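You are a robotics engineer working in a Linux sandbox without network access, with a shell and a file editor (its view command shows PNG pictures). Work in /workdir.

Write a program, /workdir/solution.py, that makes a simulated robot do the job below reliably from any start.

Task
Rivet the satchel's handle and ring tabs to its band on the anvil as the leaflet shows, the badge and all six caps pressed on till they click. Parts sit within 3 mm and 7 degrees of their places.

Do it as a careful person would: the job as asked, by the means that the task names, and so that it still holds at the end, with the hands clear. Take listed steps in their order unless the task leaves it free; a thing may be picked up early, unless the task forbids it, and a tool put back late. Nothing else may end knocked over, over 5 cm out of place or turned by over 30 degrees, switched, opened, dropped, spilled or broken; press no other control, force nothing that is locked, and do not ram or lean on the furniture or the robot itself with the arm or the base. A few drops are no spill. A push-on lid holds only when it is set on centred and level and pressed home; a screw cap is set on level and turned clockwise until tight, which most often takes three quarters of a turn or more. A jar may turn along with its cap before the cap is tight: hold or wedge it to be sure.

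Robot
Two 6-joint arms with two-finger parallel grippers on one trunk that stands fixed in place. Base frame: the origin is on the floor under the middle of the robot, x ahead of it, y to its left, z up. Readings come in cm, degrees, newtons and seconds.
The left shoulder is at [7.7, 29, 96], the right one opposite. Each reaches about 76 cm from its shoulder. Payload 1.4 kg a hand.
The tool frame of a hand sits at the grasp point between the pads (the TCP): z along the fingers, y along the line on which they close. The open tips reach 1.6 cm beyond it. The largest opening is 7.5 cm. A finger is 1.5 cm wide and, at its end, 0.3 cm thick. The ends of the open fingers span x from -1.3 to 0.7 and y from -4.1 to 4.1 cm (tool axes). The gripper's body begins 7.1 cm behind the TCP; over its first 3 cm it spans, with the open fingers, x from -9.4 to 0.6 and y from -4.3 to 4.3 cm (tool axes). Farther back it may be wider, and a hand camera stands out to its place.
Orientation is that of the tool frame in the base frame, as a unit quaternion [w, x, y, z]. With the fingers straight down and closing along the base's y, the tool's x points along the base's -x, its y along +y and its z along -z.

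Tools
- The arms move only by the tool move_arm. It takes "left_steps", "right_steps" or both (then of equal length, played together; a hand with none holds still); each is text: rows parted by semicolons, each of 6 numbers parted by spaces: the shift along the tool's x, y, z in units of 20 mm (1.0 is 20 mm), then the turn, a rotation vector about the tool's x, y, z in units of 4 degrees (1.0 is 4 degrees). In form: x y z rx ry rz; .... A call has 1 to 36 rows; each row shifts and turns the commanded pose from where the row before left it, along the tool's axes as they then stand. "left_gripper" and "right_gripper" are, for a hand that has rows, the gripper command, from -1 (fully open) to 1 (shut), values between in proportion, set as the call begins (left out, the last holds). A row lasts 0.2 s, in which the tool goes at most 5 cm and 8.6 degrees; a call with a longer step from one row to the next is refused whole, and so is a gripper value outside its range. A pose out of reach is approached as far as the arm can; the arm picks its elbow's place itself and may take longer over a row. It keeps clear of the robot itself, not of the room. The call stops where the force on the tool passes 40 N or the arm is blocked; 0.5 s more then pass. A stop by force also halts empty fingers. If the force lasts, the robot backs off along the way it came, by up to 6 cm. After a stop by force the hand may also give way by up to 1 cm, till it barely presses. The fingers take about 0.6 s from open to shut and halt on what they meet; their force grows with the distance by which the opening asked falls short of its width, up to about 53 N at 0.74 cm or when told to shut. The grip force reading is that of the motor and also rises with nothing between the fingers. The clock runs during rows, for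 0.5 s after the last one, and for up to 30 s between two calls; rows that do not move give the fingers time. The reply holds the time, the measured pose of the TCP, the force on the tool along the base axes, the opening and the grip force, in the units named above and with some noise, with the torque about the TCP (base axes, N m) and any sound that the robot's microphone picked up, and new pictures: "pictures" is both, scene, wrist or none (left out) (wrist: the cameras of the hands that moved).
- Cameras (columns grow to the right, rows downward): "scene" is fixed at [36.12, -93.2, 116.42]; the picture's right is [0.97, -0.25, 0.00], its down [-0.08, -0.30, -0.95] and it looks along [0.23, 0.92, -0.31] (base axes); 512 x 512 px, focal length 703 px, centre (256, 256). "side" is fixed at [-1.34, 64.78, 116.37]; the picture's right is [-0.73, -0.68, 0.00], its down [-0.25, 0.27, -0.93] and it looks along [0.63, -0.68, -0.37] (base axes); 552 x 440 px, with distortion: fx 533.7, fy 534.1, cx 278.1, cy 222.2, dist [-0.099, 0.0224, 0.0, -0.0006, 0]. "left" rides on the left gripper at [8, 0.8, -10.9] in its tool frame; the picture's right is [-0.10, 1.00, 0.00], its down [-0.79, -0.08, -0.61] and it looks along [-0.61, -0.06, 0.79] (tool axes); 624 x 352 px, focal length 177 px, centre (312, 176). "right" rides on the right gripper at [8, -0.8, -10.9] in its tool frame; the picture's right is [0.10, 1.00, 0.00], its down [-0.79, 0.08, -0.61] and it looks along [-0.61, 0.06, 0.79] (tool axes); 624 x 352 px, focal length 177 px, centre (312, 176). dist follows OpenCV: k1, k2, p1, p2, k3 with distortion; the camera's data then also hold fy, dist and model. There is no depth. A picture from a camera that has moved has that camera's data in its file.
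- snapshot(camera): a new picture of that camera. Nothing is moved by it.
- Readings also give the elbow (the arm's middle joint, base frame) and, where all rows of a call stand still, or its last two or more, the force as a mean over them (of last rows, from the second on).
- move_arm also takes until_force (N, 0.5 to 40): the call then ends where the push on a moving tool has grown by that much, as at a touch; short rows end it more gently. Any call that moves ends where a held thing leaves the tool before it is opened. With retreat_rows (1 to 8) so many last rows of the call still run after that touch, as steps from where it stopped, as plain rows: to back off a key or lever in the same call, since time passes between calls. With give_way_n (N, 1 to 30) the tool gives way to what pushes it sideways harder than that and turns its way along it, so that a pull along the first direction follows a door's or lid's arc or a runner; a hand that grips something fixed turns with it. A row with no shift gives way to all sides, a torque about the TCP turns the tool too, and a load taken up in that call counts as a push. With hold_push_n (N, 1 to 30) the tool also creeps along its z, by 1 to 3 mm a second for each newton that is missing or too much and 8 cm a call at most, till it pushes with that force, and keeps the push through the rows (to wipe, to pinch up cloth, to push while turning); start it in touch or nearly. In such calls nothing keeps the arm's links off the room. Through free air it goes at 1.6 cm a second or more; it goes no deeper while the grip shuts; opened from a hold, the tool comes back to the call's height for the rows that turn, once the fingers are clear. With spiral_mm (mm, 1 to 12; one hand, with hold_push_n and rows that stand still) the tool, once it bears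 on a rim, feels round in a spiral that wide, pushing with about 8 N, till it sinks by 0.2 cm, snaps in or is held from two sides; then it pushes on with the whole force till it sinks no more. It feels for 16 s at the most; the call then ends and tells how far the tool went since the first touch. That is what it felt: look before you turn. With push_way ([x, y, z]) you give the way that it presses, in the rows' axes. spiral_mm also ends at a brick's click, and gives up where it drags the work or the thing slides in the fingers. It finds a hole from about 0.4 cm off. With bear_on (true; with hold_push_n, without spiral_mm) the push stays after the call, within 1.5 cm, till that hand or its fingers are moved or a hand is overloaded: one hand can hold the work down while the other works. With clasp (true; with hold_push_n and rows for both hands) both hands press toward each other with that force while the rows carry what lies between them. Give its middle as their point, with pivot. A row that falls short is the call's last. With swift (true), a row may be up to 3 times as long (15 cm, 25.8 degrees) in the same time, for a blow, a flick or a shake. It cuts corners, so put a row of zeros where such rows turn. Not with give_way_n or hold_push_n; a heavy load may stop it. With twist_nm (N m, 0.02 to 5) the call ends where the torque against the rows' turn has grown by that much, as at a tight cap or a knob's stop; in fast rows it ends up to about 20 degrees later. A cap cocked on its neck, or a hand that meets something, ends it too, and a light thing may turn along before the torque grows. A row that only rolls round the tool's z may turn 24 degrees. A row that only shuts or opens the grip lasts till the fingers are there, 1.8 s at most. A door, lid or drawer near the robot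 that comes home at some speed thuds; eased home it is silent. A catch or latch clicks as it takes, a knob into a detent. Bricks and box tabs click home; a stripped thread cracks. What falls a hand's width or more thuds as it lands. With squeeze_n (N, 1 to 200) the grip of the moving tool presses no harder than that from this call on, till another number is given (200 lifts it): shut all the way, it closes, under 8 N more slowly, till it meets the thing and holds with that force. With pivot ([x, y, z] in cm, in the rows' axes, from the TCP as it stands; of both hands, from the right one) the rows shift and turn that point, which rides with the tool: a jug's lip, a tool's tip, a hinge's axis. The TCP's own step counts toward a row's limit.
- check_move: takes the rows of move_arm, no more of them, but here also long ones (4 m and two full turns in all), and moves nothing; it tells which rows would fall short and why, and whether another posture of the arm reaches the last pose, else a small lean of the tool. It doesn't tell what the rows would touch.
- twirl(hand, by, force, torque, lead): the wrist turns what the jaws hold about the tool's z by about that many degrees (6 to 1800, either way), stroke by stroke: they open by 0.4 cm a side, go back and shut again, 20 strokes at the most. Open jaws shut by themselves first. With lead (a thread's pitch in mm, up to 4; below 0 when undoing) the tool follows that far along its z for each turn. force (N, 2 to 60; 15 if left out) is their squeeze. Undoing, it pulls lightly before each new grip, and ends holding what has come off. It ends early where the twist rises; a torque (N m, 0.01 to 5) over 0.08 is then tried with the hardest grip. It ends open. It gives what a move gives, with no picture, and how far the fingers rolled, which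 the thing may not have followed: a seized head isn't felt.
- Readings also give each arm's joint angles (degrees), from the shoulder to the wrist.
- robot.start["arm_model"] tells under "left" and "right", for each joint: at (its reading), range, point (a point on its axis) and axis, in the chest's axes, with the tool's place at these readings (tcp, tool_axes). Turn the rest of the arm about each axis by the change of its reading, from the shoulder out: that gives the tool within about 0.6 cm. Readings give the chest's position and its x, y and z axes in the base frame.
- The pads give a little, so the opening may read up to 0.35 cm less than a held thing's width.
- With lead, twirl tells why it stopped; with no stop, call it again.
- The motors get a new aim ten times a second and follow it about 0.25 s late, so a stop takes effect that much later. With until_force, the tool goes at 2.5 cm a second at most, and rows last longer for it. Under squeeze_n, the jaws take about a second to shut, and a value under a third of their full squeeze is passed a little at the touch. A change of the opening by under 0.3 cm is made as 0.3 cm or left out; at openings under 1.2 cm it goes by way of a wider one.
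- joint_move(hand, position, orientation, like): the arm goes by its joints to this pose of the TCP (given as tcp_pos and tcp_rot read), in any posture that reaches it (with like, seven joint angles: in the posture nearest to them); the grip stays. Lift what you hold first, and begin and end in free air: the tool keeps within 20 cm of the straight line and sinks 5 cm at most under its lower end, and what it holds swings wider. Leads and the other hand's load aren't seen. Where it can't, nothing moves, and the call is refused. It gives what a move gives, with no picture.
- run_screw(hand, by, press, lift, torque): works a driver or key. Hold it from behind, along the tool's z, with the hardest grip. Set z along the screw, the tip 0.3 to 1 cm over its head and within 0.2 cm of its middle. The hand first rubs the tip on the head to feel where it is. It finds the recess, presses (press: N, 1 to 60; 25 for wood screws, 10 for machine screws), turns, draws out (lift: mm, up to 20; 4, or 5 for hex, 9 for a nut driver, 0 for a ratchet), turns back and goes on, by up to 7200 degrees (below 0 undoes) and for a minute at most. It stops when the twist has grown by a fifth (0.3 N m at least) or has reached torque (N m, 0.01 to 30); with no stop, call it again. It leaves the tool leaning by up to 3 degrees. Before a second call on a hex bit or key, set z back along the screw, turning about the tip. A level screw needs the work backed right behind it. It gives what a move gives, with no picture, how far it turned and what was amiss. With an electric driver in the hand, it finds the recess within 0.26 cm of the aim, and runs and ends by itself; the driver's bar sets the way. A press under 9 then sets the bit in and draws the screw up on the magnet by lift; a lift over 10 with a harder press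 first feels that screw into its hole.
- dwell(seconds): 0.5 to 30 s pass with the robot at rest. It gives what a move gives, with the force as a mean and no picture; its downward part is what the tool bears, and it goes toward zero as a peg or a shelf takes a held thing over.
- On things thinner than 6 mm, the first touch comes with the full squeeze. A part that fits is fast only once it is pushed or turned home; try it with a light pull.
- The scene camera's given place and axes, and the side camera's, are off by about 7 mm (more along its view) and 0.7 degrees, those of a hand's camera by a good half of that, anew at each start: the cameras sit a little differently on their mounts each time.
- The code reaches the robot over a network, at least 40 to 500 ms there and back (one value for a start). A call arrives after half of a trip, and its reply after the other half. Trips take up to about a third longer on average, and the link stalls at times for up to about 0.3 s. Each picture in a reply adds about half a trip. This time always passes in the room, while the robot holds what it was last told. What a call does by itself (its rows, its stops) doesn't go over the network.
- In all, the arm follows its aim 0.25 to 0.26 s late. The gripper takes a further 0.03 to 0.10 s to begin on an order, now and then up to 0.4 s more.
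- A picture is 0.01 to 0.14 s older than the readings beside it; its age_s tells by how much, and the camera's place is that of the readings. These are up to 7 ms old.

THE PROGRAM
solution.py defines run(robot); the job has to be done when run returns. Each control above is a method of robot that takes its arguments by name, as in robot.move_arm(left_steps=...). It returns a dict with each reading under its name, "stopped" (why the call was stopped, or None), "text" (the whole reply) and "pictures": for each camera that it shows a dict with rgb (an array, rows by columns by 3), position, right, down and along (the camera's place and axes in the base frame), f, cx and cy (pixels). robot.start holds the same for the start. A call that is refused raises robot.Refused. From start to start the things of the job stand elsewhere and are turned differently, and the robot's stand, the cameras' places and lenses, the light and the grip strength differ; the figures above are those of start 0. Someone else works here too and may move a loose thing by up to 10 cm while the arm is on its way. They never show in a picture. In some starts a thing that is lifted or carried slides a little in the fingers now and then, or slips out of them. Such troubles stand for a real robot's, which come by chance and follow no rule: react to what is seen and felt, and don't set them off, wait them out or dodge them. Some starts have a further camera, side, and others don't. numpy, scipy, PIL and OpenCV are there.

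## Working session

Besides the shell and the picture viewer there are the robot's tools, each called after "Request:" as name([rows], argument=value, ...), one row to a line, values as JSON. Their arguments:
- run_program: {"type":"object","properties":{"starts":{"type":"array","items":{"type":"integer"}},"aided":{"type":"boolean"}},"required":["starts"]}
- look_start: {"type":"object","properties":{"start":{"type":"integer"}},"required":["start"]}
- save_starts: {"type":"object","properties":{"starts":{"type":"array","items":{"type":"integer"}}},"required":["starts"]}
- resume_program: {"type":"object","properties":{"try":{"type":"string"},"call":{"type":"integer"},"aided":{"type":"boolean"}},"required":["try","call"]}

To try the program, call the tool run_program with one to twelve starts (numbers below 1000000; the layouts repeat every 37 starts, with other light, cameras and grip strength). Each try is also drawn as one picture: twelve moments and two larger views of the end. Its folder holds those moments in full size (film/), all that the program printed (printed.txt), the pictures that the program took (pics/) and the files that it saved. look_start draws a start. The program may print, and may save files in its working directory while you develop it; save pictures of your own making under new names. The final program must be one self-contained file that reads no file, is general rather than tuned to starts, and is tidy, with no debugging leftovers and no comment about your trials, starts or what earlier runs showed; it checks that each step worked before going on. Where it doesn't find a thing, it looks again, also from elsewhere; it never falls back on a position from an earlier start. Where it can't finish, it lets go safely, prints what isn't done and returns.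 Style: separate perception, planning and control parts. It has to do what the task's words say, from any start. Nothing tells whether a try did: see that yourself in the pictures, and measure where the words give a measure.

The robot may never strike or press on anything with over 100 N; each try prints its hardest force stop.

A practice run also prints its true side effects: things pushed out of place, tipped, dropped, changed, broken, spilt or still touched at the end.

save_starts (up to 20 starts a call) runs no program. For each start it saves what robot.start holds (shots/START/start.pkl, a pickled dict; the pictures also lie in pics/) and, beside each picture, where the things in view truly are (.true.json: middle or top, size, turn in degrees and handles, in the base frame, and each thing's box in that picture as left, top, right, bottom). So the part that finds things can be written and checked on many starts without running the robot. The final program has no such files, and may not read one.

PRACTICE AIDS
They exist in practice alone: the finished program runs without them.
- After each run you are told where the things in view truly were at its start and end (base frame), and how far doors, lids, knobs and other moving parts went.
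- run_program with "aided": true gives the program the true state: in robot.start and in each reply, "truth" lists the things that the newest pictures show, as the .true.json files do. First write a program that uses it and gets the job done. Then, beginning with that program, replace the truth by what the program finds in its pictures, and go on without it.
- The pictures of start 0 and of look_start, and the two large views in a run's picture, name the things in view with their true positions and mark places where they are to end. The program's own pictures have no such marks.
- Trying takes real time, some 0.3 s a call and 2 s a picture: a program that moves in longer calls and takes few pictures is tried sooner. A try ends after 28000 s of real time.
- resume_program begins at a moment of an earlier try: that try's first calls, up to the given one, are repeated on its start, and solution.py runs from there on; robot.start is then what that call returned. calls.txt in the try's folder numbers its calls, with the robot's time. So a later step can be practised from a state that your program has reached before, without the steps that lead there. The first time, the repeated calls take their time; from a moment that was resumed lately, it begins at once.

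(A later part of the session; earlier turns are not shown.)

```bash
cd /workdir; cat src/10_geometry.py src/20_camera.py
```

```text
"""Rivets a satchel's handle and ring tabs to its band on the anvil.

The file has four parts: geometry, perception, planning and control; the job at the end ties
them together. Lengths are in cm, angles in degrees, and poses are 4 x 4 matrices.
"""
import collections
import contextlib
import functools
import heapq
import itertools

import cv2
import numpy as np
from scipy.linalg import block_diag
from scipy.spatial import ConvexHull
from scipy.spatial.transform import Rotation


class Trouble(Exception):
    """A step did not work, but may when it is tried again."""


# =============================================================================================
# Geometry
# =============================================================================================

X, Y, Z = np.eye(3)


def norm(v):
    return np.linalg.norm(v, axis=-1)


def dot(a, b):
    return np.sum(a * b, -1)


def unit(v):
    return v / np.maximum(norm(v), 1e-12)[..., None]


def wrap(angle, period=360.0):
    return (angle + period / 2) % period - period / 2


def heading(v):
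    return np.degrees(np.arctan2(v[1], v[0]))


def angle_between(a, b):
    return np.degrees(np.arctan2(norm(np.cross(a, b)), np.dot(a, b)))


def pose(place=(0, 0, 0), turn=(0, 0, 0)):
    """The pose with this origin and this rotation vector."""
    matrix = np.eye(4)
    matrix[:3, :3] = cv2.Rodrigues(np.radians(np.asarray(turn, float)))[0]
    matrix[:3, 3] = place
    return matrix


def frame(place, x, y, z):
    matrix = np.eye(4)
    matrix[:3] = np.column_stack([x, y, z, place])
    return matrix


def inverse(matrix):
    result = np.eye(4)
    result[:3, :3] = matrix[:3, :3].T
    result[:3, 3] = -matrix[:3, 3] @ matrix[:3, :3]
    return result


def apply(matrix, points):
    return np.asarray(points) @ matrix[:3, :3].T + matrix[:3, 3]


def turn_of(matrix):
    return Rotation.from_matrix(matrix[..., :3, :3]).as_rotvec(degrees=True)


def tilt_of(matrix):
    return angle_between(matrix[:3, 2], Z)


def shifted(matrix, shift):
    return pose(shift) @ matrix


def nudged(matrix, twist):
    """The pose shifted by twist[:3] and turned about its own origin by twist[3:], in outer axes."""
    result = pose(turn=twist[3:]) @ matrix
    result[:3, 3] = matrix[:3, 3] + twist[:3]
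    return result


def twist_between(start, end):
    """The twist that nudges start to end."""
    return np.r_[end[:3, 3] - start[:3, 3], turn_of(end @ inverse(start))]


def levelled(matrix, like):
    """The pose with the height and the tilt of another."""
    return nudged(like, twist_between(like, matrix) * [1, 1, 0, 0, 0, 1])


def pointing(place, yaw, tilt=0.0, lean=0.0):
    """A tool pose with the fingers down, tilted towards the heading yaw and leaning sideways."""
    return pose(place, yaw * Z) @ pose(turn=-lean * X) @ pose(turn=(180 - tilt) * Y)


class Kinematics:
    """The joints of one arm, as its readings describe them."""

    LIMITS = np.array([[-148, 173], [-88, 118], [14, 175], [-88, 88], [2, 178], [-118, 118]])
    SHOULDER, UPPER_ARM, FOREARM, WRIST, FLANGE = 2.0, 26.4, (24.5, 6.0), 7.4, (4.4, 16.63)
    LEDGE = (9.5, -10.3)  # the x and z of its edge, from the arm's base

    def __init__(self, hand, chest):
        self.sign = 1 if hand == "right" else -1
        self.base = np.asarray(chest) + [6.0, -30.0 * self.sign, 0]

    def chain(self, joints):
        """The tool's pose, and each joint's axis and a point on it."""
        links = [((0, 0, 0), self.sign * Z, 0), (self.SHOULDER * X, Y, 0),
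                 (self.UPPER_ARM * Z, Y, 90), ((self.FOREARM[0], 0, self.FOREARM[1]), Y, 90),
                 (-self.WRIST * Z, -self.sign * X, 90), ((0, 0, 0), -self.sign * Z, 0)]
        link, axes, points = pose(self.base), [], []
        for (offset, axis, zero), angle in zip(links, joints):
            link = link @ pose(offset, axis * (angle - zero))
            axes.append(link[:3, :3] @ axis)
            points.append(link[:3, 3])
        tool = link @ pose((-self.FLANGE[0], 0, -self.FLANGE[1]), 180 * Y)
        return tool, np.array(axes), np.array(points)

    def tool(self, joints):
        return self.chain(joints)[0]

    def joints(self, tool):
        """The joint angles for one or many tool poses; with the arm stretched out if too far."""
        x, _, z, place = np.moveaxis(tool[..., :3, :], -1, 0)
        wrist = place - self.FLANGE[0] * x - self.FLANGE[1] * z - self.base
        swing = np.arctan2(wrist[..., 1], wrist[..., 0])
        out = np.stack([np.cos(swing), np.sin(swing), 0 * swing], -1)
        pitch = np.arctan2(dot(z, out), z[..., 2]) % (2 * np.pi)
        lean = np.arcsin(np.clip(z[..., 1] * out[..., 0] - z[..., 0] * out[..., 1], -1, 1))
        back = np.cos(pitch)[..., None] * out - np.sin(pitch)[..., None] * Z
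        roll = np.arctan2(dot(np.cross(back, x), z), dot(back, x))
        u = dot(wrist, out) - self.SHOULDER - self.WRIST * np.sin(pitch)
        v = wrist[..., 2] - self.WRIST * np.cos(pitch)
        a, b = self.UPPER_ARM, np.hypot(*self.FOREARM)
        bend = np.arccos(np.clip((u * u + v * v - a * a - b * b) / (2 * a * b), -1, 1))
        lift = np.arctan2(u, v) - np.arctan2(b * np.sin(bend), a + b * np.cos(bend))
        elbow = bend + np.arctan2(self.FOREARM[1], self.FOREARM[0])
        return np.degrees(np.stack([self.sign * swing, lift, elbow, pitch - lift - elbow,
                                    np.pi / 2 - self.sign * lean, self.sign * roll], -1))

    def margins(self, joints):
        """How far each joint is from its limits."""
        return np.minimum(joints - self.LIMITS[:, 0], self.LIMITS[:, 1] - joints)

    def trunk_gap(self, tool):
        """How far the camera, the gripper and the fingers are from the ledge at the trunk's front and from the arm's base."""
        balls = np.array([(8.8, -0.8 * self.sign, -12.2, 1), (-4.2, 0, -8.3, 1), (-1, 0, -1.4, 1)])
        places = balls @ tool[..., :3, :].swapaxes(-1, -2) - self.base
        beyond = places[..., [0, 2]] - self.LEDGE
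        to_ledge = norm(np.maximum(beyond, 0)) + np.minimum(beyond.max(-1), 0) - [2, 8.3, 3.6]
        return np.minimum(to_ledge.min(-1), norm(places[..., 0, :2]) - 7.2)

    def loads(self, joints):
        """The torque of the arm's own weight on each joint, in N m."""
        tool, axes, points = self.chain(joints)
        masses = np.array([0, 1.2, 1.0, 0.45, 0.4, 0.7])
        centres = np.array([points[0], points[1:3].mean(0), points[2:4].mean(0), points[3],
                            points[4], points[4] + 7 * tool[:3, 2]])
        beyond = np.triu(np.ones((6, 6))) * masses
        levers = beyond @ centres - beyond.sum(1)[:, None] * points
        return 0.0981 * (axes[:, 1] * levers[:, 0] - axes[:, 0] * levers[:, 1])


# =============================================================================================
# Perception
# =============================================================================================

TABLE, TABLE_FRONT = 74.0, -21.8  # the height of its top, and the x of its edge from the anvil's middle
FINGER_END = 1.6


class Eye:
    """The camera of one hand, and what is known of how its true pose differs from the read one.

    The differences are joint offsets, the joints' sag under the arm's weight, the camera's seat
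    on its mount, and a shift of the whole arm.
    """

    SPREAD = np.r_[0.4, 0.8, 0.7, 2, 1.5, 2.5, 0.04, 0.07, 0.3, 0.5, [0.08] * 3, [0.2] * 3, 1, 0.4, 0.4]
    SAG = np.array([0.06, 0.08, 0.3, 0.7])  # degrees per N m

    def __init__(self, hand, start):
        self.hand = hand
        self.kinematics = Kinematics(hand, start["chest position"])
        self.grip = inverse(read_camera(start["pictures"][hand])) @ read_tool(start, hand)  # in the camera's axes
        self.errors = np.zeros(len(self.SPREAD))
        self.lash = np.zeros(6)  # how far the joints trail their motors at present
        self.bench, self.white = pose((45, 0, TABLE)), None  # where to take the table's colour, and the last one

    def bend(self, joints):
        """How far the true joint angles are from the read ones."""
        sag = (self.SAG + self.errors[6:10]) * self.kinematics.loads(joints)[1:5]
        return self.errors[:6] + np.r_[0, sag, 0]

    def seat(self):
        return inverse(self.grip) @ pose(self.errors[10:13], self.errors[13:16])

    def camera(self, joints, slack=0):
        """The true camera pose, and how it is nudged by each joint and by each of the errors."""
        tool, axes, points = self.kinematics.chain(joints + self.bend(joints) + slack)
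        camera = tool @ self.seat()
        by_joint = np.c_[np.radians(np.cross(axes, camera[:3, 3] - points)), axes].T
        by_sag = by_joint[:, 1:5] * self.kinematics.loads(joints)[1:5]
        by_errors = np.c_[by_joint, by_sag, np.kron(np.eye(2), camera[:3, :3]), np.eye(6, 3)]
        return shifted(camera, self.errors[16:]), by_joint, by_errors

    def fingers(self, joints):
        """The true pose of the fingers at these joint readings."""
        tool = self.kinematics.tool(joints + self.bend(joints))
        return shifted(tool @ self.seat() @ self.grip, self.errors[16:])

    def ledge_hides(self, cameras, spots):
        """Whether the ledge of the robot's trunk is between these places of the camera and these spots."""
        x, z = self.kinematics.LEDGE
        sights, edge = spots - cameras, self.kinematics.base + self.errors[16:] + (x + 0.8, 0, z) - cameras
        return (edge[..., 0] > 0) & (sights[..., 0] * edge[..., 2] > sights[..., 2] * edge[..., 0])

    def joints_for(self, fingers):
        """The joint readings at which the fingers truly have this pose."""
        tool = shifted(fingers, -self.errors[16:]) @ inverse(self.seat() @ self.grip)
        true = self.kinematics.joints(tool)
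        return true - self.bend(true - self.errors[:6])


def read_tool(reply, hand):
    turn = Rotation.from_quat(np.roll(reply[hand + "_tcp_rot"], -1))
    return pose(reply[hand + "_tcp_pos"], turn.as_rotvec(degrees=True))


def read_camera(picture):
    axes = np.column_stack([picture["right"], picture["down"], picture["along"]])
    return pose(picture["position"], turn_of(axes))


def hull(points):
    return cv2.convexHull(np.asarray(points, np.float32), returnPoints=False)[:, 0]


def fill(mask, outline, value=1):
    corners = np.round(np.clip(outline, -2000, 2000) * 16).astype(np.int32)
    cv2.fillConvexPoly(mask, corners[hull(outline)], value, shift=4)


def finger_solids(opening):
    """The two fingers in the tool frame, each as a stack of convex pieces."""
    # height above the tip, x of the slanted edge, y of the inner and of the outer face
    sections = [(0, -0.52, 0.0, 0.27), (2.64, -2.77, 0.07, 0.75), (5, -5.03, 0.27, 1.74),
                (6.4, -9.4, 0.3, 2.1), (8.7, -9.4, 0.3, 2.5)]
    return [np.array([(x, side * (opening / 2 + y), FINGER_END - height)
                      for height, edge, *faces in pair for x in (edge, 0.7) for y in faces])
            for pair in zip(sections, sections[1:]) for side in (-1, 1)]


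class View:
    """One picture of a hand camera, white-balanced on the table."""

    SLACK = np.array([0.07, 0.04, 0.06, 0.06, 0.07, 0.07])  # how far the joints may be from the model

    def __init__(self, eye, reply):
        picture = reply["pictures"][eye.hand]
        self.eye = eye
        self.focal = picture["f"]
        self.centre = np.array([picture["cx"], picture["cy"]]) - 0.5
        self.opening = reply[eye.hand + "_grip_width"]
        self.joints = eye.kinematics.joints(read_tool(reply, eye.hand)) + eye.lash
        self.slack = np.zeros(6)
        self.update()
        self.raw = picture["rgb"]
        self.balance()

    def balance(self):
        spots = self.on_level(np.dstack(np.indices(self.raw.shape[:2])[::-1]), TABLE)
        self.clear = self.beside_gripper() * ~self.eye.ledge_hides(self.camera[:3, 3], spots)
        self.white = self.table_colour()

    def update(self):
        self.camera, self.by_slack, self.by_errors = self.eye.camera(self.joints, self.slack)

    @property
    def fingers(self):
        return self.camera @ self.eye.grip

    def pixels(self, seen):
        """The pixels of points given in the camera's axes."""
        return seen[..., :2] / np.maximum(seen[..., 2:], 0.5) * self.focal + self.centre

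    def project(self, points):
        return self.pixels(apply(inverse(self.camera), points))

    def rays(self, pixels):
        flat = (np.asarray(pixels) - self.centre) / self.focal
        return np.concatenate([flat, np.ones_like(flat[..., :1])], -1) @ self.camera[:3, :3].T

    def on_level(self, pixels, level):
        """The points at this height that the pixels show."""
        rays = self.rays(pixels)
        depth = (level - self.camera[2, 3]) / np.minimum(rays[..., 2:], -1e-3)
        return self.camera[:3, 3] + rays * depth

    def scale(self, points):
        """Pixels per cm at these points."""
        return self.focal / np.maximum((points - self.camera[:3, 3]) @ self.camera[:3, 2], 0.5)

    def beside_gripper(self, margin=2):
        mask = np.zeros(self.raw.shape[:2], np.uint8)
        body = np.array(list(itertools.product((-9.4, 0.7), (-4.6, 4.6), (-6.8, -10.0))))
        for solid in finger_solids(self.opening) + [body]:
            fill(mask, self.pixels(apply(self.eye.grip, solid)))
        return 1 - cv2.dilate(mask, np.ones((2 * margin + 1,) * 2, np.uint8))

    def table_colour(self):
        """The commonest greyish colour where the table should be."""
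        rows, columns = np.nonzero(self.clear[::4, ::4])
        spots = apply(inverse(self.eye.bench), self.on_level(np.c_[columns, rows] * 4.0, TABLE))
        colours = self.raw[rows * 4, columns * 4].astype(np.float32) + 1
        tint = np.log(colours[:, 2] / colours[:, 0])
        keep = np.all(abs(spots - 5 * Y) < (21, 35, np.inf), 1) & (abs(tint - 0.12) < 0.2) & (colours[:, 1] > 55)
        if keep.sum() < 50:
            return np.full(3, 130, np.float32) if self.eye.white is None else self.eye.white
        self.eye.white = np.median(colours[keep], 0)
        return self.eye.white

    def plain(self):
        """The picture without thin light lines, such as stitches."""
        return cv2.morphologyEx(self.raw, cv2.MORPH_OPEN, cv2.getStructuringElement(cv2.MORPH_ELLIPSE, (5, 5)))

    def values(self, name, pixels, stitched=False):
        return channel(sample(self.plain if stitched else self.raw, pixels) / self.white, name)

    def shows(self, points):
        return sample(self.clear, self.project(points), cv2.INTER_NEAREST) > 0


def channel(colours, name):
    """White-balanced colours as "rgb", "grey", "red", "gold" or "brass"; the table is 1 or 0.
    Gold tells the metal from leather best, and brass puts its outline most truly."""
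    red, green, blue = np.moveaxis(colours, -1, 0)
    if name == "grey":
        return (red + green + blue) / 3
    if name == "red":
        return (red - green) / (red + green + 0.15)
    if name == "gold":
        return 2 * ((green - blue) / (green + blue + 0.15) - 1.2 * channel(colours, "red"))
    if name == "brass":
        return (1.5 * green - 0.5 * red - blue) / (channel(colours, "grey") + 0.25)
    return colours


def sample(image, pixels, method=cv2.INTER_LINEAR):
    """The image's values at pixels of any array shape; zero outside it."""
    flat = np.asarray(pixels, np.float32).reshape(-1, 2)
    padded = np.resize(flat, (len(flat) // 512 + 1, 512, 2)) if len(flat) else np.zeros((1, 1, 2), np.float32)
    values = cv2.remap(image, padded, None, method).reshape(-1, *image.shape[2:])
    return values[:len(flat)].reshape(np.shape(pixels)[:-1] + image.shape[2:])


class Body:
    """A rigid thing: its shape, its pose, and how far that may be from a first guess."""

    def __init__(self, shape, guess, spread=(0,) * 6):
        self.shape = shape
        self.pose = guess.copy()
        self.holder = None  # the eye of the hand that holds it; the pose is then in the tool frame
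        self.berth = None  # where it last stood as a loose part
        self.sunk = -np.inf  # the level in its own frame under which a recess hides it
        self.certainty = np.inf  # how well a small part matched, until it has been looked at closely
        self.expect(spread)

    def expect(self, spread, about=None):
        """Takes the pose as the guess; the spread is along and round the axes of this frame, if one is given."""
        about = pose(self.place) if about is None else about
        lever = np.radians(np.cross(about[:3, 3] - self.place, np.eye(3)))
        moves = np.kron(np.eye(2), about[:3, :3].T) @ np.block([[np.eye(3), lever], [np.zeros((3, 3)), np.eye(3)]])
        self.guess, self.weights = self.pose.copy(), moves.T @ np.diag(np.maximum(spread, 1e-4) ** -2.0) @ moves

    @property
    def place(self):
        return self.pose[:3, 3]

    @property
    def middle(self):
        return apply(self.pose, self.shape.middle)

    @property
    def top(self):
        return apply(self.pose, self.shape.outermost)[:, 2].max()


class Sighting:
    """Where points of a body were found in a view, each measured along one picture direction;
    the noise of those that were not found is infinite."""

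    def __init__(self, view, body, points, directions, pixels, noise):
        self.view, self.body, self.points, self.directions = view, body, points, directions
        self.offsets = np.sum(directions * pixels, 1)
        self.noise = np.broadcast_to(noise, len(points))

    def linearise(self):
        """The misfit in pixels and its slopes by nudges of the camera and of the body."""
        view, body = self.view, self.body
        outer = view.fingers if body.holder is view.eye else np.eye(4)
        world = apply(outer @ body.pose, self.points)
        seen = apply(inverse(view.camera), world)
        misfit = np.sum(self.directions * view.pixels(seen), 1) - self.offsets
        depth = np.maximum(seen[:, 2:], 0.5)
        along = -np.sum(self.directions * seen[:, :2], 1, keepdims=True) / depth
        slope = (np.c_[self.directions, along] * view.focal / depth) @ view.camera[:3, :3].T
        by_camera = -np.c_[slope, np.radians(np.cross(world - view.camera[:3, 3], slope))]
        slope = slope @ outer[:3, :3]
        by_body = np.c_[slope, np.radians(np.cross(self.points @ body.pose[:3, :3].T, slope))]
        return misfit, by_camera * (body.holder is not view.eye), by_body

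    def hits(self):
        """Which of the points were found where the body's pose puts them."""
        return np.isfinite(self.noise) & (abs(self.linearise()[0]) < 1)


def adjust(sightings, bodies=(), views=(), eyes=(), tolerance=1.0, rounds=2):
    """Moves the given bodies, views and eyes to fit the sightings."""
    slots, size = {}, 0
    for item in (*bodies, *views, *eyes):
        width = len(Eye.SPREAD) if item in eyes else 6
        slots[item], size = np.arange(size, size + width), size + width
    prior = block_diag(*(body.weights for body in bodies), *[np.diag(View.SLACK ** -2.0)] * len(views),
                       *[np.diag(Eye.SPREAD ** -2.0)] * len(eyes))
    for _ in range(rounds):
        normal = prior.copy()
        gradient = prior @ np.concatenate([twist_between(b.guess, b.pose) for b in bodies]
                                          + [v.slack for v in views] + [e.errors for e in eyes])
        for sighting in sightings:
            view = sighting.view
            misfit, by_camera, by_body = sighting.linearise()
            blocks = [(slots[item], slope) for item, slope in (
                (sighting.body, by_body), (view, by_camera @ view.by_slack),
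                (view.eye, by_camera @ view.by_errors)) if item in slots]
            if blocks:
                index, slope = np.concatenate([b[0] for b in blocks]), np.hstack([b[1] for b in blocks])
                weight = sighting.noise ** -2.0 / (1 + (misfit / tolerance) ** 2)
                normal[np.ix_(index, index)] += slope.T @ (slope * weight[:, None])
                gradient[index] += slope.T @ (weight * misfit)
        step = -np.linalg.solve(normal, gradient)
        for body in bodies:
            body.pose = nudged(body.pose, step[slots[body]])
        for eye in eyes:
            eye.errors = eye.errors + step[slots[eye]]
        for view in views:
            view.slack = view.slack + step[slots[view]]
            view.update()


def gold_spots(view):
    """The middles of the gold patches that are about as big as a post or a cap."""
    gold = cv2.GaussianBlur(channel(view.raw / view.white, "gold"), (0, 0), 0.9)
    count, labels, boxes, _ = cv2.connectedComponentsWithStats((gold > 0.14).astype(np.uint8))
    spots = []
    for label in range(1, count):
        left, top, width, height, area = boxes[label]
        if area < 5 or max(width, height) > 60 or min(left, top) < 2:
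            continue
        window = np.s_[top - 2:top + height + 2, left - 2:left + width + 2]
        if view.clear[window].shape != (height + 4, width + 4) or not view.clear[window].all():
            continue
        patch = gold[window] * (labels[window] == label)
        weight = np.clip(patch / patch.max() * 2.5 - 0.5, 0, 1)
        rows, columns = np.indices(weight.shape)
        pixel = np.array([np.sum(weight * columns), np.sum(weight * rows)]) / weight.sum()
        pixel += [left - 2, top - 2]
        place = view.on_level(pixel, TABLE + 0.5)
        area = weight.sum() / view.scale(place) ** 2 / norm(view.rays(pixel))
        if patch.max() > 0.2 and 0.35 < area < 2.0 and 12 < place[0] < 82 and abs(place[1]) < 60:
            spots.append(pixel)
    return np.reshape(spots, (-1, 2))


def match_patterns(seen, known, reach):
    """Pairs points of two plane patterns that differ by a small shift, turn and scale."""
    seen, known = seen[:, 0] + 1j * seen[:, 1], known[:, 0] + 1j * known[:, 1]
    best, pairs = 0, []
    for a, b in zip(*np.nonzero(abs(seen[:, None] - known) < reach)):
        for scale, turn in itertools.product((0.92, 1, 1.08), np.radians(np.linspace(-1.2, 1.2, 7) * reach)):
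            gaps = abs(((seen - seen[a]) * scale * np.exp(1j * turn) + known[b])[:, None] - known)
            score = np.exp(-(gaps.min(1) / 1.2) ** 2).sum()
            if score > best:
                best = score
                pairs = [(i, j) for i, j in enumerate(gaps.argmin(1))
                         if gaps[i, j] < 1.5 and gaps[:, j].argmin() == i]
    return pairs if len(pairs) >= 3 else []


def calibrate_on_spots(views):
    """Finds the eyes' errors from how the small gold parts line up between views."""
    def sight(view, body, pixel):
        return Sighting(view, body, np.zeros((2, 3)), np.eye(2), np.array([pixel] * 2), 0.5)

    marks, sightings, done = [], [], []
    for view in views:
        view.update()
        pixels = gold_spots(view)
        known = sum(other.eye is view.eye for other in done)
        done.append(view)
        eyes = list({other.eye: 0 for other in done})
        pairs = []
        if marks and len(pixels):
            pairs = match_patterns(view.on_level(pixels, TABLE + 0.5), np.array([m.place for m in marks]),
                                   8.0 if known < 2 else 3.0)
        if pairs:
            adjust(sightings + [sight(view, marks[j], pixels[i]) for i, j in pairs], marks, done, eyes, 4.0, 4)
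        for pixel in pixels:
            gaps = [norm(view.project(mark.place) - pixel) for mark in marks]
            if not gaps or min(gaps) > 3 + 0.4 * view.scale(view.on_level(pixel, TABLE)):
                marks.append(Body(None, pose(view.on_level(pixel, TABLE + 0.45)), (5, 5, 0.3, 0, 0, 0)))
                gaps.append(0)
            sightings.append(sight(view, marks[np.argmin(gaps)], pixel))
        adjust(sightings, marks, done, eyes, 1.0, 2)
    adjust(sightings, marks, done, eyes, 0.7, 4)
    return marks, sightings
```

```bash
cd /workdir; cat src/50_hands.py
```

```text
class Astray(Trouble):
    """Parts are not where, or not what, they were thought to be."""

    def __init__(self, bodies, place):
        super().__init__("a %s is not where it should be" % bodies[0].shape.name)
        self.bodies, self.place = bodies, place


class Hands:
    """Takes parts up and sets them down, with the pictures guiding the arms."""

    SQUEEZE, FIRM_SQUEEZE, TOUCH = 30, 50, 3.6  # the forces of grips and of a dab, in N

    def __init__(self, robot):
        self.arms = {hand: Arm(robot, hand) for hand in ("right", "left")}
        self.arm = self.arms["left"]
        self.scene = self.planner = self.watch = None
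        self.held = self.transfer = self.width = None
        self.first_hold = self.hold = None  # the held part's pose in the tool frame: at first, and since it last slid

    @property
    def snaps(self):
        return sum(arm.snaps for arm in self.arms.values())

    def headroom(self):
        """The height above which the way is free, and the corners of the hand and its load."""
        floor = TABLE + 10 if self.scene is None else self.scene.top() + 2
        load = [apply(self.held.pose, self.held.shape.corners)] if self.held else []
        return floor, np.vstack([gripper(LOOKING).corners, *load])

    def go(self, target, **options):
        self.arm.travel(target, *self.headroom(), **options)

    def park(self):
        self.go(station(self.arm.eye, *PARKED))

    def use(self, eye):
        """Makes this eye's arm the working one, and takes the other out of its way."""
        if self.arm.eye is not eye:
            self.park()
        self.arm = self.arms[eye.hand]
        return self.arm

    def can_go(self, eye, *targets):
        return self.use(eye).can_travel(targets, *self.headroom())

    def first_possible(self, transfers):
        """The first of the transfers that the robot would let its arm make, or None."""
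        refused = []
        for transfer in itertools.takewhile(lambda _: len(refused) < 40, itertools.islice(transfers, 400)):
            targets = np.array([transfer.start, transfer.goal]) @ transfer.grasp.fingers
            if all(eye is not transfer.eye or abs(targets - other)[:, :3, :3].max() > 0.2
                   or abs(targets - other).max() > 3 for eye, other in refused):
                if self.can_go(transfer.eye, *targets):
                    return transfer
                refused.append((transfer.eye, targets))
        return None

    def tour(self):
        """Views of the whole table from well above it."""
        views = []
        for arm in self.arms.values():
            self.use(arm.eye)
            for stop in TOUR:
                self.go(station(arm.eye, *stop), rest=4, opening=7.5, look=True)
                views.append(arm.view())
        return views

    def see(self, trust=1.0):
        view = self.watch.add(self.arm.view())
        self.arm.drift = self.arm.drift + trust * (view.slack - self.arm.drift)
        keep(view, self)  #D
        return view

    def visit(self, target, unsure=(), **options):
        """Goes to the target and has a first look from there."""
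        self.go(target, look=True, **options)
        self.watch = Watch(self.scene, unsure)
        return self.see()

    def look_round(self, place, count, unsure=(), along=0 * Z):
        """Up to so many near views of a place, from different sides, or else along a direction."""
        views, self.watch = [], Watch(self.scene, unsure)
        for _ in range(count):
            options = heapq.merge(*(self.planner.view_poses(arm.eye, place, unsure, views, along, 3 * (arm is not self.arm))
                                    for arm in self.arms.values()), key=lambda option: option[0])
            for _, eye, target in itertools.islice(options, 30):
                with contextlib.suppress(FellShort):
                    if self.can_go(eye, target):
                        self.go(target, opening=LOOKING, look=True)
                        views.append(self.see())
                        break
        return views

    def approach(self, body, transfer):
        """Brings the open fingers round a part."""
        arm, grasp = self.use(transfer.eye), transfer.grasp
        body.pose = transfer.start

        def above(height):
            return shifted(body.pose @ grasp.fingers, height * Z)

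        def gap():
            return clearance(gripper(round(grasp.opening, 1)), above(0), self.scene.standing(body))

        planned_gap = gap()
        views = [self.visit(above(3), [body], opening=grasp.opening)]
        refind(body, views, self.scene.bodies())
        print(' seen', twist_between(transfer.start, body.pose), body.fits, TR(arm, body))  #D
        if belies(views[0], body, self.scene.bodies(), 7 if body.shape.radius < 5 else -1):
            raise Astray([body], transfer.start[:3, 3])
        arm.reach(above(2), 1)
        arm.reach(above(1.2), 0.6, look=True)
        views.append(self.see())
        refine(body, views, self.scene.bodies(), (2, 1.5))
        if gap() < min(0.05, planned_gap - 0.08):
            print('NO ROOM', gap(), planned_gap)  #D
            raise Astray([body], transfer.start[:3, 3])
        arm.reach(above(0.5), 0.5)
        arm.reach(above(0), 0.4)
        miss = arm.settle(above(0), 0.12)
        print(' at grasp err', twist_between(above(0), arm.fingers), arm.force)  #D
        if miss > 0.5:
            raise Astray([body], body.place)
        if body.shape is POST and grasp.width < 1 and arm.force[2] > 4 and gap() > 0.35:  # down on the table, so too low
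            arm.reach(shifted(arm.fingers, 0.7 * Z))
            print(' raised', twist_between(above(0), arm.fingers), arm.force)  #D

    def pick(self, body, transfer):
        self.approach(body, transfer)
        self.shut_on(body, transfer.grasp)
        self.transfer = transfer
        self.arm.lift(2.5)
        self.check_grip()

    def swivel(self, body, transfer):
        """Turns a part that is fast at its origin until it is turned as the transfer's goal is."""
        self.approach(body, transfer)
        arm, start = self.arm, body.pose
        turn = twist_between(start, transfer.goal)[5]
        arm.grip(0, self.SQUEEZE)
        print('  swivel', turn, arm.opening)  #D
        fingers = inverse(start) @ arm.fingers
        for share in (0.5, 1):
            arm.reach(start @ pose(turn=share * turn * Z) @ fingers, rest=3)
            print('  turned', twist_between(start @ fingers, arm.fingers), arm.force, TR(arm, body))  #D
        arm.grip(transfer.grasp.opening)

    def shut_on(self, body, grasp):
        """Shuts the fingers on a part and finds how it sits between them."""
        arm = self.arm
        squeeze = self.FIRM_SQUEEZE if body.shape is HANDLE else self.SQUEEZE
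        arm.grip(0, squeeze, look=True)
        if body.shape is POST and arm.opening > grasp.width + 0.3:  # on the head instead of the shaft
            print(' shut on head', arm.opening)  #D
            arm.grip(grasp.opening)
            arm.lift(0.7)
            arm.grip(0, squeeze, look=True)
        print(' shut w %.2f of %.2f' % (arm.opening, grasp.width), said(arm))  #D
        view, stood = self.see(), body.pose
        held = inverse(view.fingers) @ stood
        body.pose, body.holder = shifted(held, -apply(held, grasp.point_in_part)[1] * Y), arm.eye
        track_shutting(body, view, self.scene.bodies())
        print('  in hand', twist_between(held, body.pose), 'w', self.arm.opening, terr(self.arm, body, view))  #D
        if not 0.75 * grasp.width - 0.1 < arm.opening < grasp.width + 0.3 or belies(view, body, self.scene.bodies(), 40):
            body.pose, body.holder = stood, None
            arm.grip(grasp.opening)
            raise Astray([body], body.place)
        if body in self.scene.loose:
            body.berth = stood
        self.held, self.first_hold, self.hold, self.width = body, body.pose, body.pose, arm.opening

    def check_grip(self):
        """Makes sure that the part is still between the fingers."""
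        if self.arm.opening < 0.5 * self.width:
            body, self.held = self.held, None
            print('LOST', body.shape.name, self.arm.opening, self.arm.fingers[:3, 3], said(self.arm), TR(self.arm, body))  #D
            raise Astray([body], self.arm.fingers[:3, 3])

    def check_hold(self, view):
        """Finds how the part sits between the fingers now."""
        self.check_grip()
        body = self.held
        body.pose = self.hold
        track(body, view, self.scene.bodies(), self.first_hold)
        print('  in hand', body.fits, twist_between(self.hold, body.pose), 'w', self.arm.opening, terr(self.arm, body, view))  #D
        if norm(apply(body.pose, body.shape.outermost) - apply(self.hold, body.shape.outermost)).max() > 0.15:
            self.hold = body.pose

    def carrying(self, goal):
        """The pose of the fingers that brings the held part to the goal."""
        body, transfer = self.held, self.transfer
        fingers = goal @ inverse(body.pose)
        if body.shape in ROUND:
            spin = turn_of(transfer.goal @ transfer.grasp.fingers @ inverse(fingers)) @ goal[:3, 2]
            fingers = goal @ pose(turn=spin * Z) @ inverse(body.pose)
        return fingers

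    def carry(self, aside=0 * Z):
        """Brings the held part to well above its goal."""
        self.check_hold(self.visit(self.carrying(shifted(self.transfer.goal, 3 * Z + aside))))

    def come_down(self, goal, height):
        """Brings the held part down to this height over goal() in short steps, learning the arm's lag."""
        for step, extra in enumerate((1.0, 0.6, 0.3, 0.0)):
            self.arm.reach(self.carrying(shifted(goal(), (height + extra) * Z)), max(1 / (step + 1), 0.4), look=step == 2)
            if step == 2:
                self.check_hold(self.see())

    def dab(self, goal, gain, sink=0.0):
        """Sets the held part down lightly at the goal, or as much lower as it may sink, and learns
        this share of the miss; tells whether the part came to rest there. A post or cap hides its
        place, so only the other parts are looked at."""
        arm, target, look = self.arm, self.carrying(goal), self.held.shape not in ROUND
        bearing = apply(goal, self.transfer.grasp.point_in_part * (self.held.shape.radius > 5))
        smooth = arm.touch(shifted(target, -sink * Z), bearing, self.TOUCH - 4.5 * sink, 0.3 + sink, look=look)
        self.check_grip()
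        miss = twist_between(target, arm.fingers)
        arm.allow_for(gain * miss * smooth)
        if not smooth:
            print('   KICK', said(arm))  #D
            return False
        if look:
            self.watch = Watch(self.scene)
            self.check_hold(self.see(0.5))
        print('   dab', miss[:3], 'seen', twist_between(goal, (VV[-1] if look else arm).fingers @ self.held.pose), 'h %.2f' % self.height(), arm.force.round(1), *said(arm))  #D
        return norm(miss[:2]) < 0.6

    def seen_pose(self):
        """The pose of the held part in the latest picture."""
        return outer_frame(self.watch.views[-1], self.held)

    def height(self):
        """How high the held part is by the joints' readings alone, which tell small changes best."""
        return apply(self.arm.eye.fingers(self.arm.joints), self.hold[:3, 3])[2]

    def count_level(self, level):
        """Counts the held part as slid along the line of sight until it is at this height; a picture
        tells least how far off it is."""
        fingers, body = self.arm.fingers, self.held
        rise = level - apply(fingers, body.place)[2]
        ray = unit(apply(fingers, body.place) - (fingers @ inverse(self.arm.eye.grip))[:3, 3])
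        shift = ray * np.clip(rise, -0.6, 0.6) * ray[2] / (ray[2] ** 2 + 0.17)
        self.hold = body.pose = shifted(body.pose, (*shift[:2], rise) @ fingers[:3, :3])
        print('   levelled', shift, terr(self.arm, self.held, VV[-1]))  #D

    def offsets(self, goal, points):
        """How far these points of the held part are from their places at the goal."""
        return apply(self.arm.fingers @ self.held.pose, points) - apply(goal, points)

    def feel_round(self, entry, ends, sink, has_entered, tried):
        """Dabs round entry() some times, and notes where; tells whether the held part has entered."""
        for attempt in range(8):
            if not self.dab(shifted(entry(), likeliest(tried)), max(0.25, 0.6 / (1 + 0.5 * attempt)), sink):
                break
            if has_entered():
                print('  DABS', self.held.shape.name, self.arm.hand, self.offsets(entry(), ends)[0], len(tried) + 1)  #D
                return True
            tried.append(max(self.offsets(entry(), ends), key=norm))
            print('    tried', tried[-1])  #D
        self.arm.back_off()
        return False

    def thread(self, entry, ends):
        """Feels for the posts' tips at entry() until these ends of the held part are well over them."""
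        def has_entered():
            print('    ends', self.offsets(entry(), ends).ravel())  #D
            if ends.any() and norm(twist_between(self.first_hold, self.hold)[3:]) > 12:
                raise Trouble("the %s has turned between the fingers" % self.held.shape.name)
            return self.offsets(entry(), ends)[:, 2].max() < -0.25

        tried = []
        for _ in range(4):
            self.come_down(entry, 0.4)
            if self.feel_round(entry, ends, 0.45, has_entered, tried):
                return
        raise Trouble("the %s does not go over its posts" % self.held.shape.name)

    def insert(self, entry, ends, depth, enough):
        """Feels for entry(), a hole of this depth, until the held part sinks by enough. If the hole
        is shallow or is not found at once, a dab beside it tells how high the part stands when it has missed."""
        def has_entered():
            misses.append(self.height())
            aside = norm((self.seen_pose() - entry())[:2, 3]) if self.held.shape is BADGE else 0
            return enough < np.median(misses[:-1]) - misses[-1] < 2 * depth and aside < 0.13

        place, shallow = entry()[:3, 3], depth < 0.3
        outward = unit((place - self.arm.kinematics.base) * [1, 1, 0])
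        beside = (0.45 if shallow else 0.35) * outward * (1 if outward @ (self.scene.anvil.place - place) > 0.5 else -1)
        # A post comes down a little beyond where it is seen, the more so the more the hand is tilted.
        beyond = (0.06 * outward + 0.17 * self.arm.fingers[:3, 2] * [1, 1, 0]) * (self.held.shape is POST)
        tried = []
        for probing in (shallow, True, True, True):
            self.come_down(lambda: shifted(entry(), beside * probing), 0.4)
            if probing and not self.dab(shifted(entry(), beside), 0.6):
                self.arm.back_off()
                continue
            if shallow:
                self.count_level(place[2])
            level = self.offsets(entry(), ends)[:, 2].mean()
            tried = [offset for offset in tried if offset[2] > level - enough]
            misses = [self.height() - (0 if probing else level + 0.13)]
            if self.feel_round(lambda: shifted(entry(), -beyond), ends, depth + 0.05, has_entered, tried):
                return
        raise Trouble("the %s does not go into its place" % self.held.shape.name)

    def press_held(self):
        """Presses the held part on where it stands."""
        arm = self.arm
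        target = arm.fingers
        snapped = arm.press(target, apply(target, self.held.place), 0.5)
        print('  SNAPHELD', self.held.shape.name, snapped, round(arm.last_force), 'tilt %.0f' % angle_between(target[:3, 2], -Z), 'r %.0f' % norm((target[:3, 3] - arm.kinematics.base)[:2]), 'w', arm.opening, twist_between(target, arm.fingers))  #D
        if not snapped and arm.opening > 0.5 * self.width:
            self.planner.strong_reach[arm.eye] -= 4
            raise Trouble("the %s does not snap on" % self.held.shape.name)

    def let_go(self):
        arm, body = self.arm, self.held
        body.pose, body.holder, self.held = arm.fingers @ body.pose, None, None
        arm.reach(shifted(arm.fingers, 0.25 * Z))  # friction holds the hand still; it only stops leaning
        arm.grip(self.width + 0.9)
        arm.lift(3)

    def set_down(self):
        """Lets the held part go at its goal, where that needs no fitting."""
        body, goal = self.held, self.transfer.goal
        self.come_down(lambda: goal, 0.1)
        self.arm.settle(self.carrying(shifted(goal, 0.05 * Z)), 0.4, 0.06, 4)
        self.let_go()
        body.pose = levelled(body.pose, goal)

    def press_home(self, body):
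        """Presses on a part with the fingertips; tells whether it has snapped."""
        push = self.first_possible(self.planner.pushes(body))
        if push is None:
            raise Trouble("no hand gets at the %s" % body.shape.name)
        arm = self.arm
        print('PUSH', plan_text(body, push), 'r %.0f' % norm((body.place - arm.kinematics.base)[:2]))  #D

        def above(height):
            return shifted(push.goal @ push.grasp.fingers, body.place - push.goal[:3, 3] + height * Z)

        self.visit(above(2.5), opening=0.35, squeeze_n=200)
        for step, height in enumerate((1.6, 1.1, 0.7)):
            arm.reach(above(height), 1 / (step + 1), look=step == 1)
            if step == 1:
                self.see()
        top = body.place + body.shape.corners[:, 2].max() * Z
        for _ in range(6):
            arm.touch(above(0), top, self.TOUCH)
            error = twist_between(above(0), arm.fingers)
            print('   on top', error[:3], arm.force, arm.opening)  #D
            if norm(error[:2]) < 0.15:
                break
            arm.allow_for(0.5 * error)
        if norm(error[:3]) > 0.45 or arm.opening > 0.8:
            raise Trouble("the fingertips do not get onto the %s" % body.shape.name)
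        snapped = arm.press(shifted(above(0), error[:3]), top, 0.35)
        print('  SNAP', body.shape.name, snapped, round(arm.last_force))  #D
        arm.lift(2.5)
        return snapped
```

```bash
cd /workdir; cat src/60_job.py
```

```text
# =============================================================================================
# The job
# =============================================================================================

POST_TIP = POST_LENGTH - DIMPLE_DEPTH  # above the anvil's top

# How far a part sinks unforced when it has found its place, and how much of that proves it.
SINKINGS = {POST: (DIMPLE_DEPTH, 0.11), BADGE: (0.16, 0.07), CAP: (0.4, 0.2)}


class Unreachable(Trouble):
    """No hand gets at a part."""


class Hopeless(Exception):
    """The job cannot be finished."""


class Job:
    """Fills the slots in the leaflet's order, and checks each step before the next."""

    PATIENCE, TIME_LIMIT = 14, 8000  # tries and recoveries for one step; seconds for them all

    def __init__(self, robot):
        self.hands = Hands(robot)
        self.snaps = 0  # how many had been heard when the last step was done
        self.steps = leaflet_steps()
        self.slots = [slot for step in self.steps for slot in step]
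        self.scene = self.planner = None

    # ---- Knowing where the parts are

    def survey(self):
        views = self.hands.tour()
        self.scene = self.hands.scene = read_scene(views)
        self.planner = self.hands.planner = Planner(self.scene, [arm.eye for arm in self.hands.arms.values()])
        for place in self.planner.sweep_places():
            views += self.hands.look_round(self.planner.lookout(place), 2)
        self.scene.hints = []
        self.take_stock(views)
        recalibrate(self.scene, views)
        dump(dict(sc=self.scene, V=views), 'survey.pkl'); stock(self)  #D
        self.search(self.scene.anvil.place)

    def take_stock(self, views):
        """Looks in the views for all the missing parts, and closely at the doubtful ones."""
        plan = Plan(views, self.scene.bench, [self.scene.anvil, *self.scene.placed])
        find_missing_parts(self.scene, plan)
        for _ in range(3):
            find_missing_rivets(self.scene, plan)
            if not self.scene.doubtful():
                break
            for body in self.scene.doubtful():
                self.examine(body)

    def search(self, place):
        """Looks for the missing parts, first round a place and then farther off, until all are found."""
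        scene = self.scene
        places = [place, *sorted(self.planner.sweep_places(), key=lambda other: norm(other - place))]
        views, visited = [], []
        while places and len(visited) < 12 and not scene.complete():
            hints = [hint for hint in scene.hints if all(norm((hint - spot)[:2]) > 4 for spot in visited)]
            visited.append(hints[0] if hints else places.pop(0))
            views += self.hands.look_round(self.planner.lookout(visited[-1]), 3)
            if views:
                self.take_stock(views)
        if not scene.complete():
            self.take_stock(views + self.hands.tour())
        for body in sorted(scene.ghosts, key=scene.ghosts.get, reverse=True):
            if scene.ghosts[body] > 0.5 and scene.missing(body.shape):
                scene.loose.append(body)
        scene.hints, scene.ghosts = [], {}
        stock(self)  #D

    def examine(self, body):
        """Looks closely at a loose small part, to be sure what it is and how it lies; tells whether it is there."""
        blockers, supports = self.scene.standing(body), self.scene.supports()
        views = self.hands.look_round(body.middle, 3, [body])
        score, found = reidentify(body, views, blockers, supports) if views else (min(body.certainty, 1), body)
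        if score > 0.4 and found.shape is CAP and 35 < tilt_of(found.pose) < 140 and all(
                bore_shows(view, found) < 0.4 for view in views):
            views += self.hands.look_round(found.middle, 1, [body], found.pose[:3, 2])
            score, found = reidentify(found, views, blockers, supports)
        print('EXAMINED', describe((min(body.certainty, 9), body)), '->', describe((score, found)), len(views), TR(self.hands.arm, found), 'call', self.hands.arm.robot.n)  #D
        self.scene.forget(body)
        score *= not doubles(found, blockers)
        if score > 0.7:
            self.scene.loose.append(found)
        else:
            self.scene.ghosts.update({body: 0, found: score})
        return score > 0.7

    # ---- Moving the parts

    def relay(self, body, transfers):
        """Moves a part to another place on the table."""
        transfer = self.hands.first_possible(transfers)
        if transfer is None:
            raise Unreachable("no hand gets at a %s" % body.shape.name)
        print('RELAY', plan_text(body, transfer), 'tilt %.0f -> %.0f' % (tilt_of(body.pose), tilt_of(transfer.goal)))  #D
        self.hands.pick(body, transfer)
        self.release_slot(body)
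        self.deposit()

    def deposit(self):
        """Sets the held part down at its goal on the table, and sees how it has come to rest."""
        body = self.hands.held
        self.hands.carry()
        self.hands.set_down()
        if body.shape in SMALL and not self.examine(body):
            self.search(body.place)

    def put_away(self):
        """Lays the held part aside."""
        hands, transfer = self.hands, self.hands.transfer
        hands.check_grip()
        self.release_slot(hands.held)
        options = self.planner.returns(hands.held, transfer.start, [transfer.grasp])
        transfer.goal = transfer.start
        hands.transfer = hands.first_possible(option for option in options if option.eye is transfer.eye) or transfer
        self.deposit()

    def release_slot(self, body):
        """Counts a part as loose."""
        self.scene.forget(body)
        self.scene.loose.append(body)
        body.sunk = -np.inf
        for slot in self.slots:
            if slot.part is body:
                slot.part, slot.done = None, False

    def shift(self, body, attempt=0):
        """Stands a fallen part up, or moves an upright one to where it gets to its slots more easily."""
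        goals = [goal for slot in self.slots if slot.shape is body.shape and not slot.done for goal in slot.goals(self.scene)]
        fallen = tilt_of(body.pose) > 35
        self.relay(body, self.planner.rightings(body, 5 + 8 * attempt) if fallen else self.planner.stopovers(body, goals))

    def free(self, body, attempt):
        """Shifts a part or, if no hand gets at it, the nearest other one that may be in the way."""
        gaps = {other: norm(apply(other.pose, other.shape.edges) - body.place).min()
                for other in self.scene.loose if other.shape in (*ROUND, *TALL) and other is not body}
        for each in [body, *sorted((other for other in gaps if gaps[other] < 7), key=gaps.get)]:
            with contextlib.suppress(Unreachable):
                return self.shift(each, attempt)
        raise Trouble("no hand gets at a %s" % body.shape.name)

    def make_way(self):
        """Moves the small parts that would be hard to get at later, as far as that can be done now."""
        finished = [Body(slot.shape, slot.goals(self.scene)[0]) for slot in self.slots if slot.shape in (BAND, *TALL)]
        passed = []
        for _ in range(36):
            body = next((body for body in self.scene.loose if body.shape in (TAB, *ROUND) and body not in passed), None)
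            if body is None:
                return
            passed.append(body)
            if self.planner.needs_moving(body, finished):
                with contextlib.suppress(Unreachable):
                    self.shift(body)

    def take_for(self, slot):
        """Takes up the part that suits the slot best, after moving it about if need be."""
        goals = slot.goals(self.scene)
        for attempt in range(7):
            parts = [slot.part] if slot.part else [body for body in self.scene.loose if body.shape is slot.shape]
            upright = [body for body in parts if tilt_of(body.pose) <= 35]
            if not parts:
                self.search(self.scene.anvil.place)
                if all(body.shape is not slot.shape for body in self.scene.loose):
                    break
            elif not upright:
                self.free(parts[0], attempt)
            else:
                costs = self.planner.outlook(slot.shape, [body.pose for body in upright], goals)
                upright = [upright[k] for k in np.argsort(costs)[:3]]
                options = heapq.merge(*(self.planner.deliveries(body, goals) for body in upright), key=lambda t: t.cost)
                transfer = self.hands.first_possible(options)
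                cost = transfer.cost - transfer.crowding if transfer else np.inf
                if cost > (30 if slot.shape is BADGE else 9):
                    stopover = next(self.planner.stopovers(upright[0], goals), None)
                    if transfer is None or attempt < 2 and stopover and stopover.cost + 4 < cost:
                        self.free(upright[0], attempt)
                        continue
                body = next(body for body in upright if body.pose is transfer.start)
                print('PLAN', str(slot)[4:25], plan_text(body, transfer))  #D
                self.hands.pick(body, transfer)
                return self.release_slot(body)
        raise Trouble("no %s can be taken up" % slot.shape.name)

    def fit(self, slot):
        """Puts the held part in its slot and lets it go."""
        hands, body, anvil = self.hands, self.hands.held, self.scene.anvil.pose

        def above(height):
            return lambda: shifted(slot.home(self.scene, hands.transfer.goal), height * Z)

        hands.carry(-2.5 * anvil[:3, 1] * (slot.shape in (STRIP, BAND)))
        if slot.shape in SINKINGS:
            depth, enough = SINKINGS[slot.shape]
            hands.insert(above(depth), slot.ends, depth, enough)
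            if slot.shape is CAP:
                hands.press_held()
        else:
            hands.thread(above(POST_TIP - slot.height), slot.ends)
            hands.arm.reach(hands.carrying(above({STRIP: 0.6, BAND: 0.4}.get(slot.shape, 0.1))()))
        hands.let_go()
        self.scene.loose.remove(body)
        self.scene.placed.append(body)
        slot.part, body.sunk = body, POST_HEAD if body.shape is POST else -np.inf

    # ---- Checking

    def look_at(self, slots):
        """Near views of the parts of neighbouring slots, or of both ends of a long one."""
        middle = np.mean([slot.along for slot in slots])
        places = [(middle, 3)] if slots[0].shape.radius < 5 else [(-9.6, 2), (9.6, 2)]
        views = [view for along, count in places for view in self.hands.look_round(
            self.scene.on_anvil(along, slots[0].height + 0.5)[:3, 3], count, [slot.part for slot in slots])]
        if not views:
            raise Trouble("%s cannot be looked at" % slots[0])
        return views

    def inspect(self, slots, views):
        """Returns those of the slots whose parts do not sit well."""
        homes = [slot.home(self.scene, slot.part.pose) for slot in slots]
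        for slot, home in zip(slots, homes):
            slot.part.pose = home
        askew, lost = [], []
        for slot, home in zip(slots, homes):
            there = measure(slot.part, home, views, self.scene.bodies())
            print(' RESULT', str(slot)[4:25], 'q %.2f' % slot.part.match, twist_between(home, slot.part.pose), TR(self.hands.arm, slot.part), 'call', self.hands.arm.robot.n)  #D
            if not there:
                lost.append(slot.part)
            elif sits_well(slot.part, home, slot.ends):
                measure_level(slot.part, home, views, self.scene.bodies())
            else:
                askew.append(slot)
        if lost:
            raise Astray(lost, homes[0][:3, 3])
        return askew

    def posts_stand(self, slot, views):
        """Whether all the posts show through the holes of this slot's part."""
        posts = [anchor.part for anchor in slot.anchors]
        for post in posts:
            measure_level(post, post.pose, views, self.scene.bodies())
        print(' POSTS', [gleams(post, views) for post in posts])  #D
        return all(gleams(post, views) for post in posts)

    def band_stays(self):
        """Whether the band, with all that is on it, is still on the anvil."""
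        slot = next(slot for slot in self.slots if slot.shape is BAND)
        view = Watch(self.scene).add(self.hands.arm.view())
        return not belies(view, slot.part, self.scene.bodies(), 40) or measure(
            Body(BAND, slot.part.pose), slot.part.pose, self.look_at([slot]), self.scene.bodies(slot.part))

    # ---- The steps

    def fill_slots(self, slots):
        for slot in slots:
            self.take_for(slot)
            self.fit(slot)

    def check(self, slots):
        """Tells whether the parts of a step are right; mends those that are not."""
        first = slots[0]
        if first.proud and self.hands.snaps > self.snaps:
            return True
        views = self.look_at(slots)
        askew = self.inspect(slots, views)
        if first.shape is STRIP and (askew or not self.posts_stand(first, views)):
            self.relay(first.part, self.planner.returns(first.part, first.part.pose, grasps_of(STRIP)))
            raise Trouble("the strip does not go over the posts")
        if first.proud and not askew and not self.hands.press_home(first.part):
            askew = slots
        self.fill_slots(askew)
        return not askew

    def try_step(self, slots):
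        if slots is self.steps[0] or slots[0].shape in (STRIP, HANDLE):
            self.make_way()
        self.fill_slots([slot for slot in slots if slot.part is None])
        if self.check(slots):
            if slots[0].proud and not self.band_stays():
                for slot in self.slots:
                    slot.done = False
                raise Hopeless("the band has come off the anvil")
            self.snaps = self.hands.snaps
            for slot in slots:
                slot.done = True
                if slot.proud:
                    slot.part.pose = shifted(slot.home(self.scene, slot.part.pose), -slot.proud * Z)
            print('STEP DONE', slots[0], 'call', self.hands.arm.robot.n, 'real %.0f' % (_time.time() - T0))  #D

    def straighten(self, slot):
        """Turns a riveted ring tab back into line if it has been pushed round; tells whether it is in line."""
        tab, home = slot.part, slot.home(self.scene, slot.part.pose)
        for attempt in range(5):
            with contextlib.suppress(Trouble):
                self.hands.arm.lift(3)
                turn = measure_swivel(tab, home, self.look_at([slot]), self.scene.bodies())
                print(' SWIVEL', str(slot)[4:25], 'q %.2f' % tab.match, twist_between(home, tab.pose), TR(self.hands.arm, tab), 'call', self.hands.arm.robot.n)  #D
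                if turn < YAW_LEEWAY + 0.5 * attempt:
                    return True
                pinches = (each for each in self.planner.deliveries(tab, [home]) if each.grasp.width < 1)
                transfer = attempt < 4 and turn < np.inf and self.hands.first_possible(pinches)
                if transfer:
                    print('PLAN swivel', plan_text(tab, transfer))  #D
                    self.hands.swivel(tab, transfer)
        return False

    def recover(self, trouble):
        """Frees the hand, finds what has gone astray, and has the top layer on the anvil checked again."""
        print('TROUBLE', trouble, 'call', self.hands.arm.robot.n)  #D
        self.planner.mishaps.append(self.hands.arm.fingers)
        self.hands.arm.lift(3)
        if isinstance(trouble, Astray):
            for body in trouble.bodies:
                self.release_slot(body)
                self.scene.forget(body)
        if self.hands.held:
            self.put_away()
        if not self.snaps:
            covers = [slot for slot in self.slots if slot.shape in (STRIP, BAND) and slot.part]
            for slot in covers[-1:] or self.slots:
                slot.done = False
        if isinstance(trouble, Astray):
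            self.search(trouble.place)

    def begin(self):
        """Surveys the table, and anew if that is cut short."""
        for _ in range(2):
            with contextlib.suppress(Trouble):
                return self.survey()
            print('SURVEY AGAIN')  #D
            self.hands.arm.lift(3)
        return self.survey()

    def work(self):
        self.begin()
        trouble, setbacks = None, collections.Counter()
        while not all(slot.done for slot in self.slots):
            step = next(step for step in self.steps if not all(slot.done for slot in step))
            try:
                if trouble:
                    self.recover(trouble)
                else:
                    self.try_step(step)
                trouble = None
            except Trouble as new:
                trouble = new
            setbacks[step[0]] += not step[0].done
            if not step[0].done and (setbacks[step[0]] > self.PATIENCE or self.hands.arm.reply["time_s"] > self.TIME_LIMIT):
                raise Hopeless(trouble or "%s does not stay in its place" % step[0])
        for slot in self.slots:
            if slot.shape is TAB:
                DEV_TURN(self, slot)  #D
                slot.done = self.straighten(slot)

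    def leave(self):
        """Lets go of what is held and takes the hands away."""
        for _ in range(3):
            with contextlib.suppress(Trouble):
                self.hands.arm.lift(3)
                if self.hands.held:
                    self.put_away()
                return self.hands.park()


def run(robot):
    robot = Recorder(robot)  #D
    job = Job(robot)
    try:
        job.work()
    except (Trouble, Hopeless) as trouble:
        print("Stopped: %s." % trouble)
    except Exception: print(_tb.format_exc())  #D
    dump(dict(job=job), 'end.pkl')  #D
    job.leave()
    for slot in job.slots:
        if not slot.done:
            print("Not done: %s." % slot)
```

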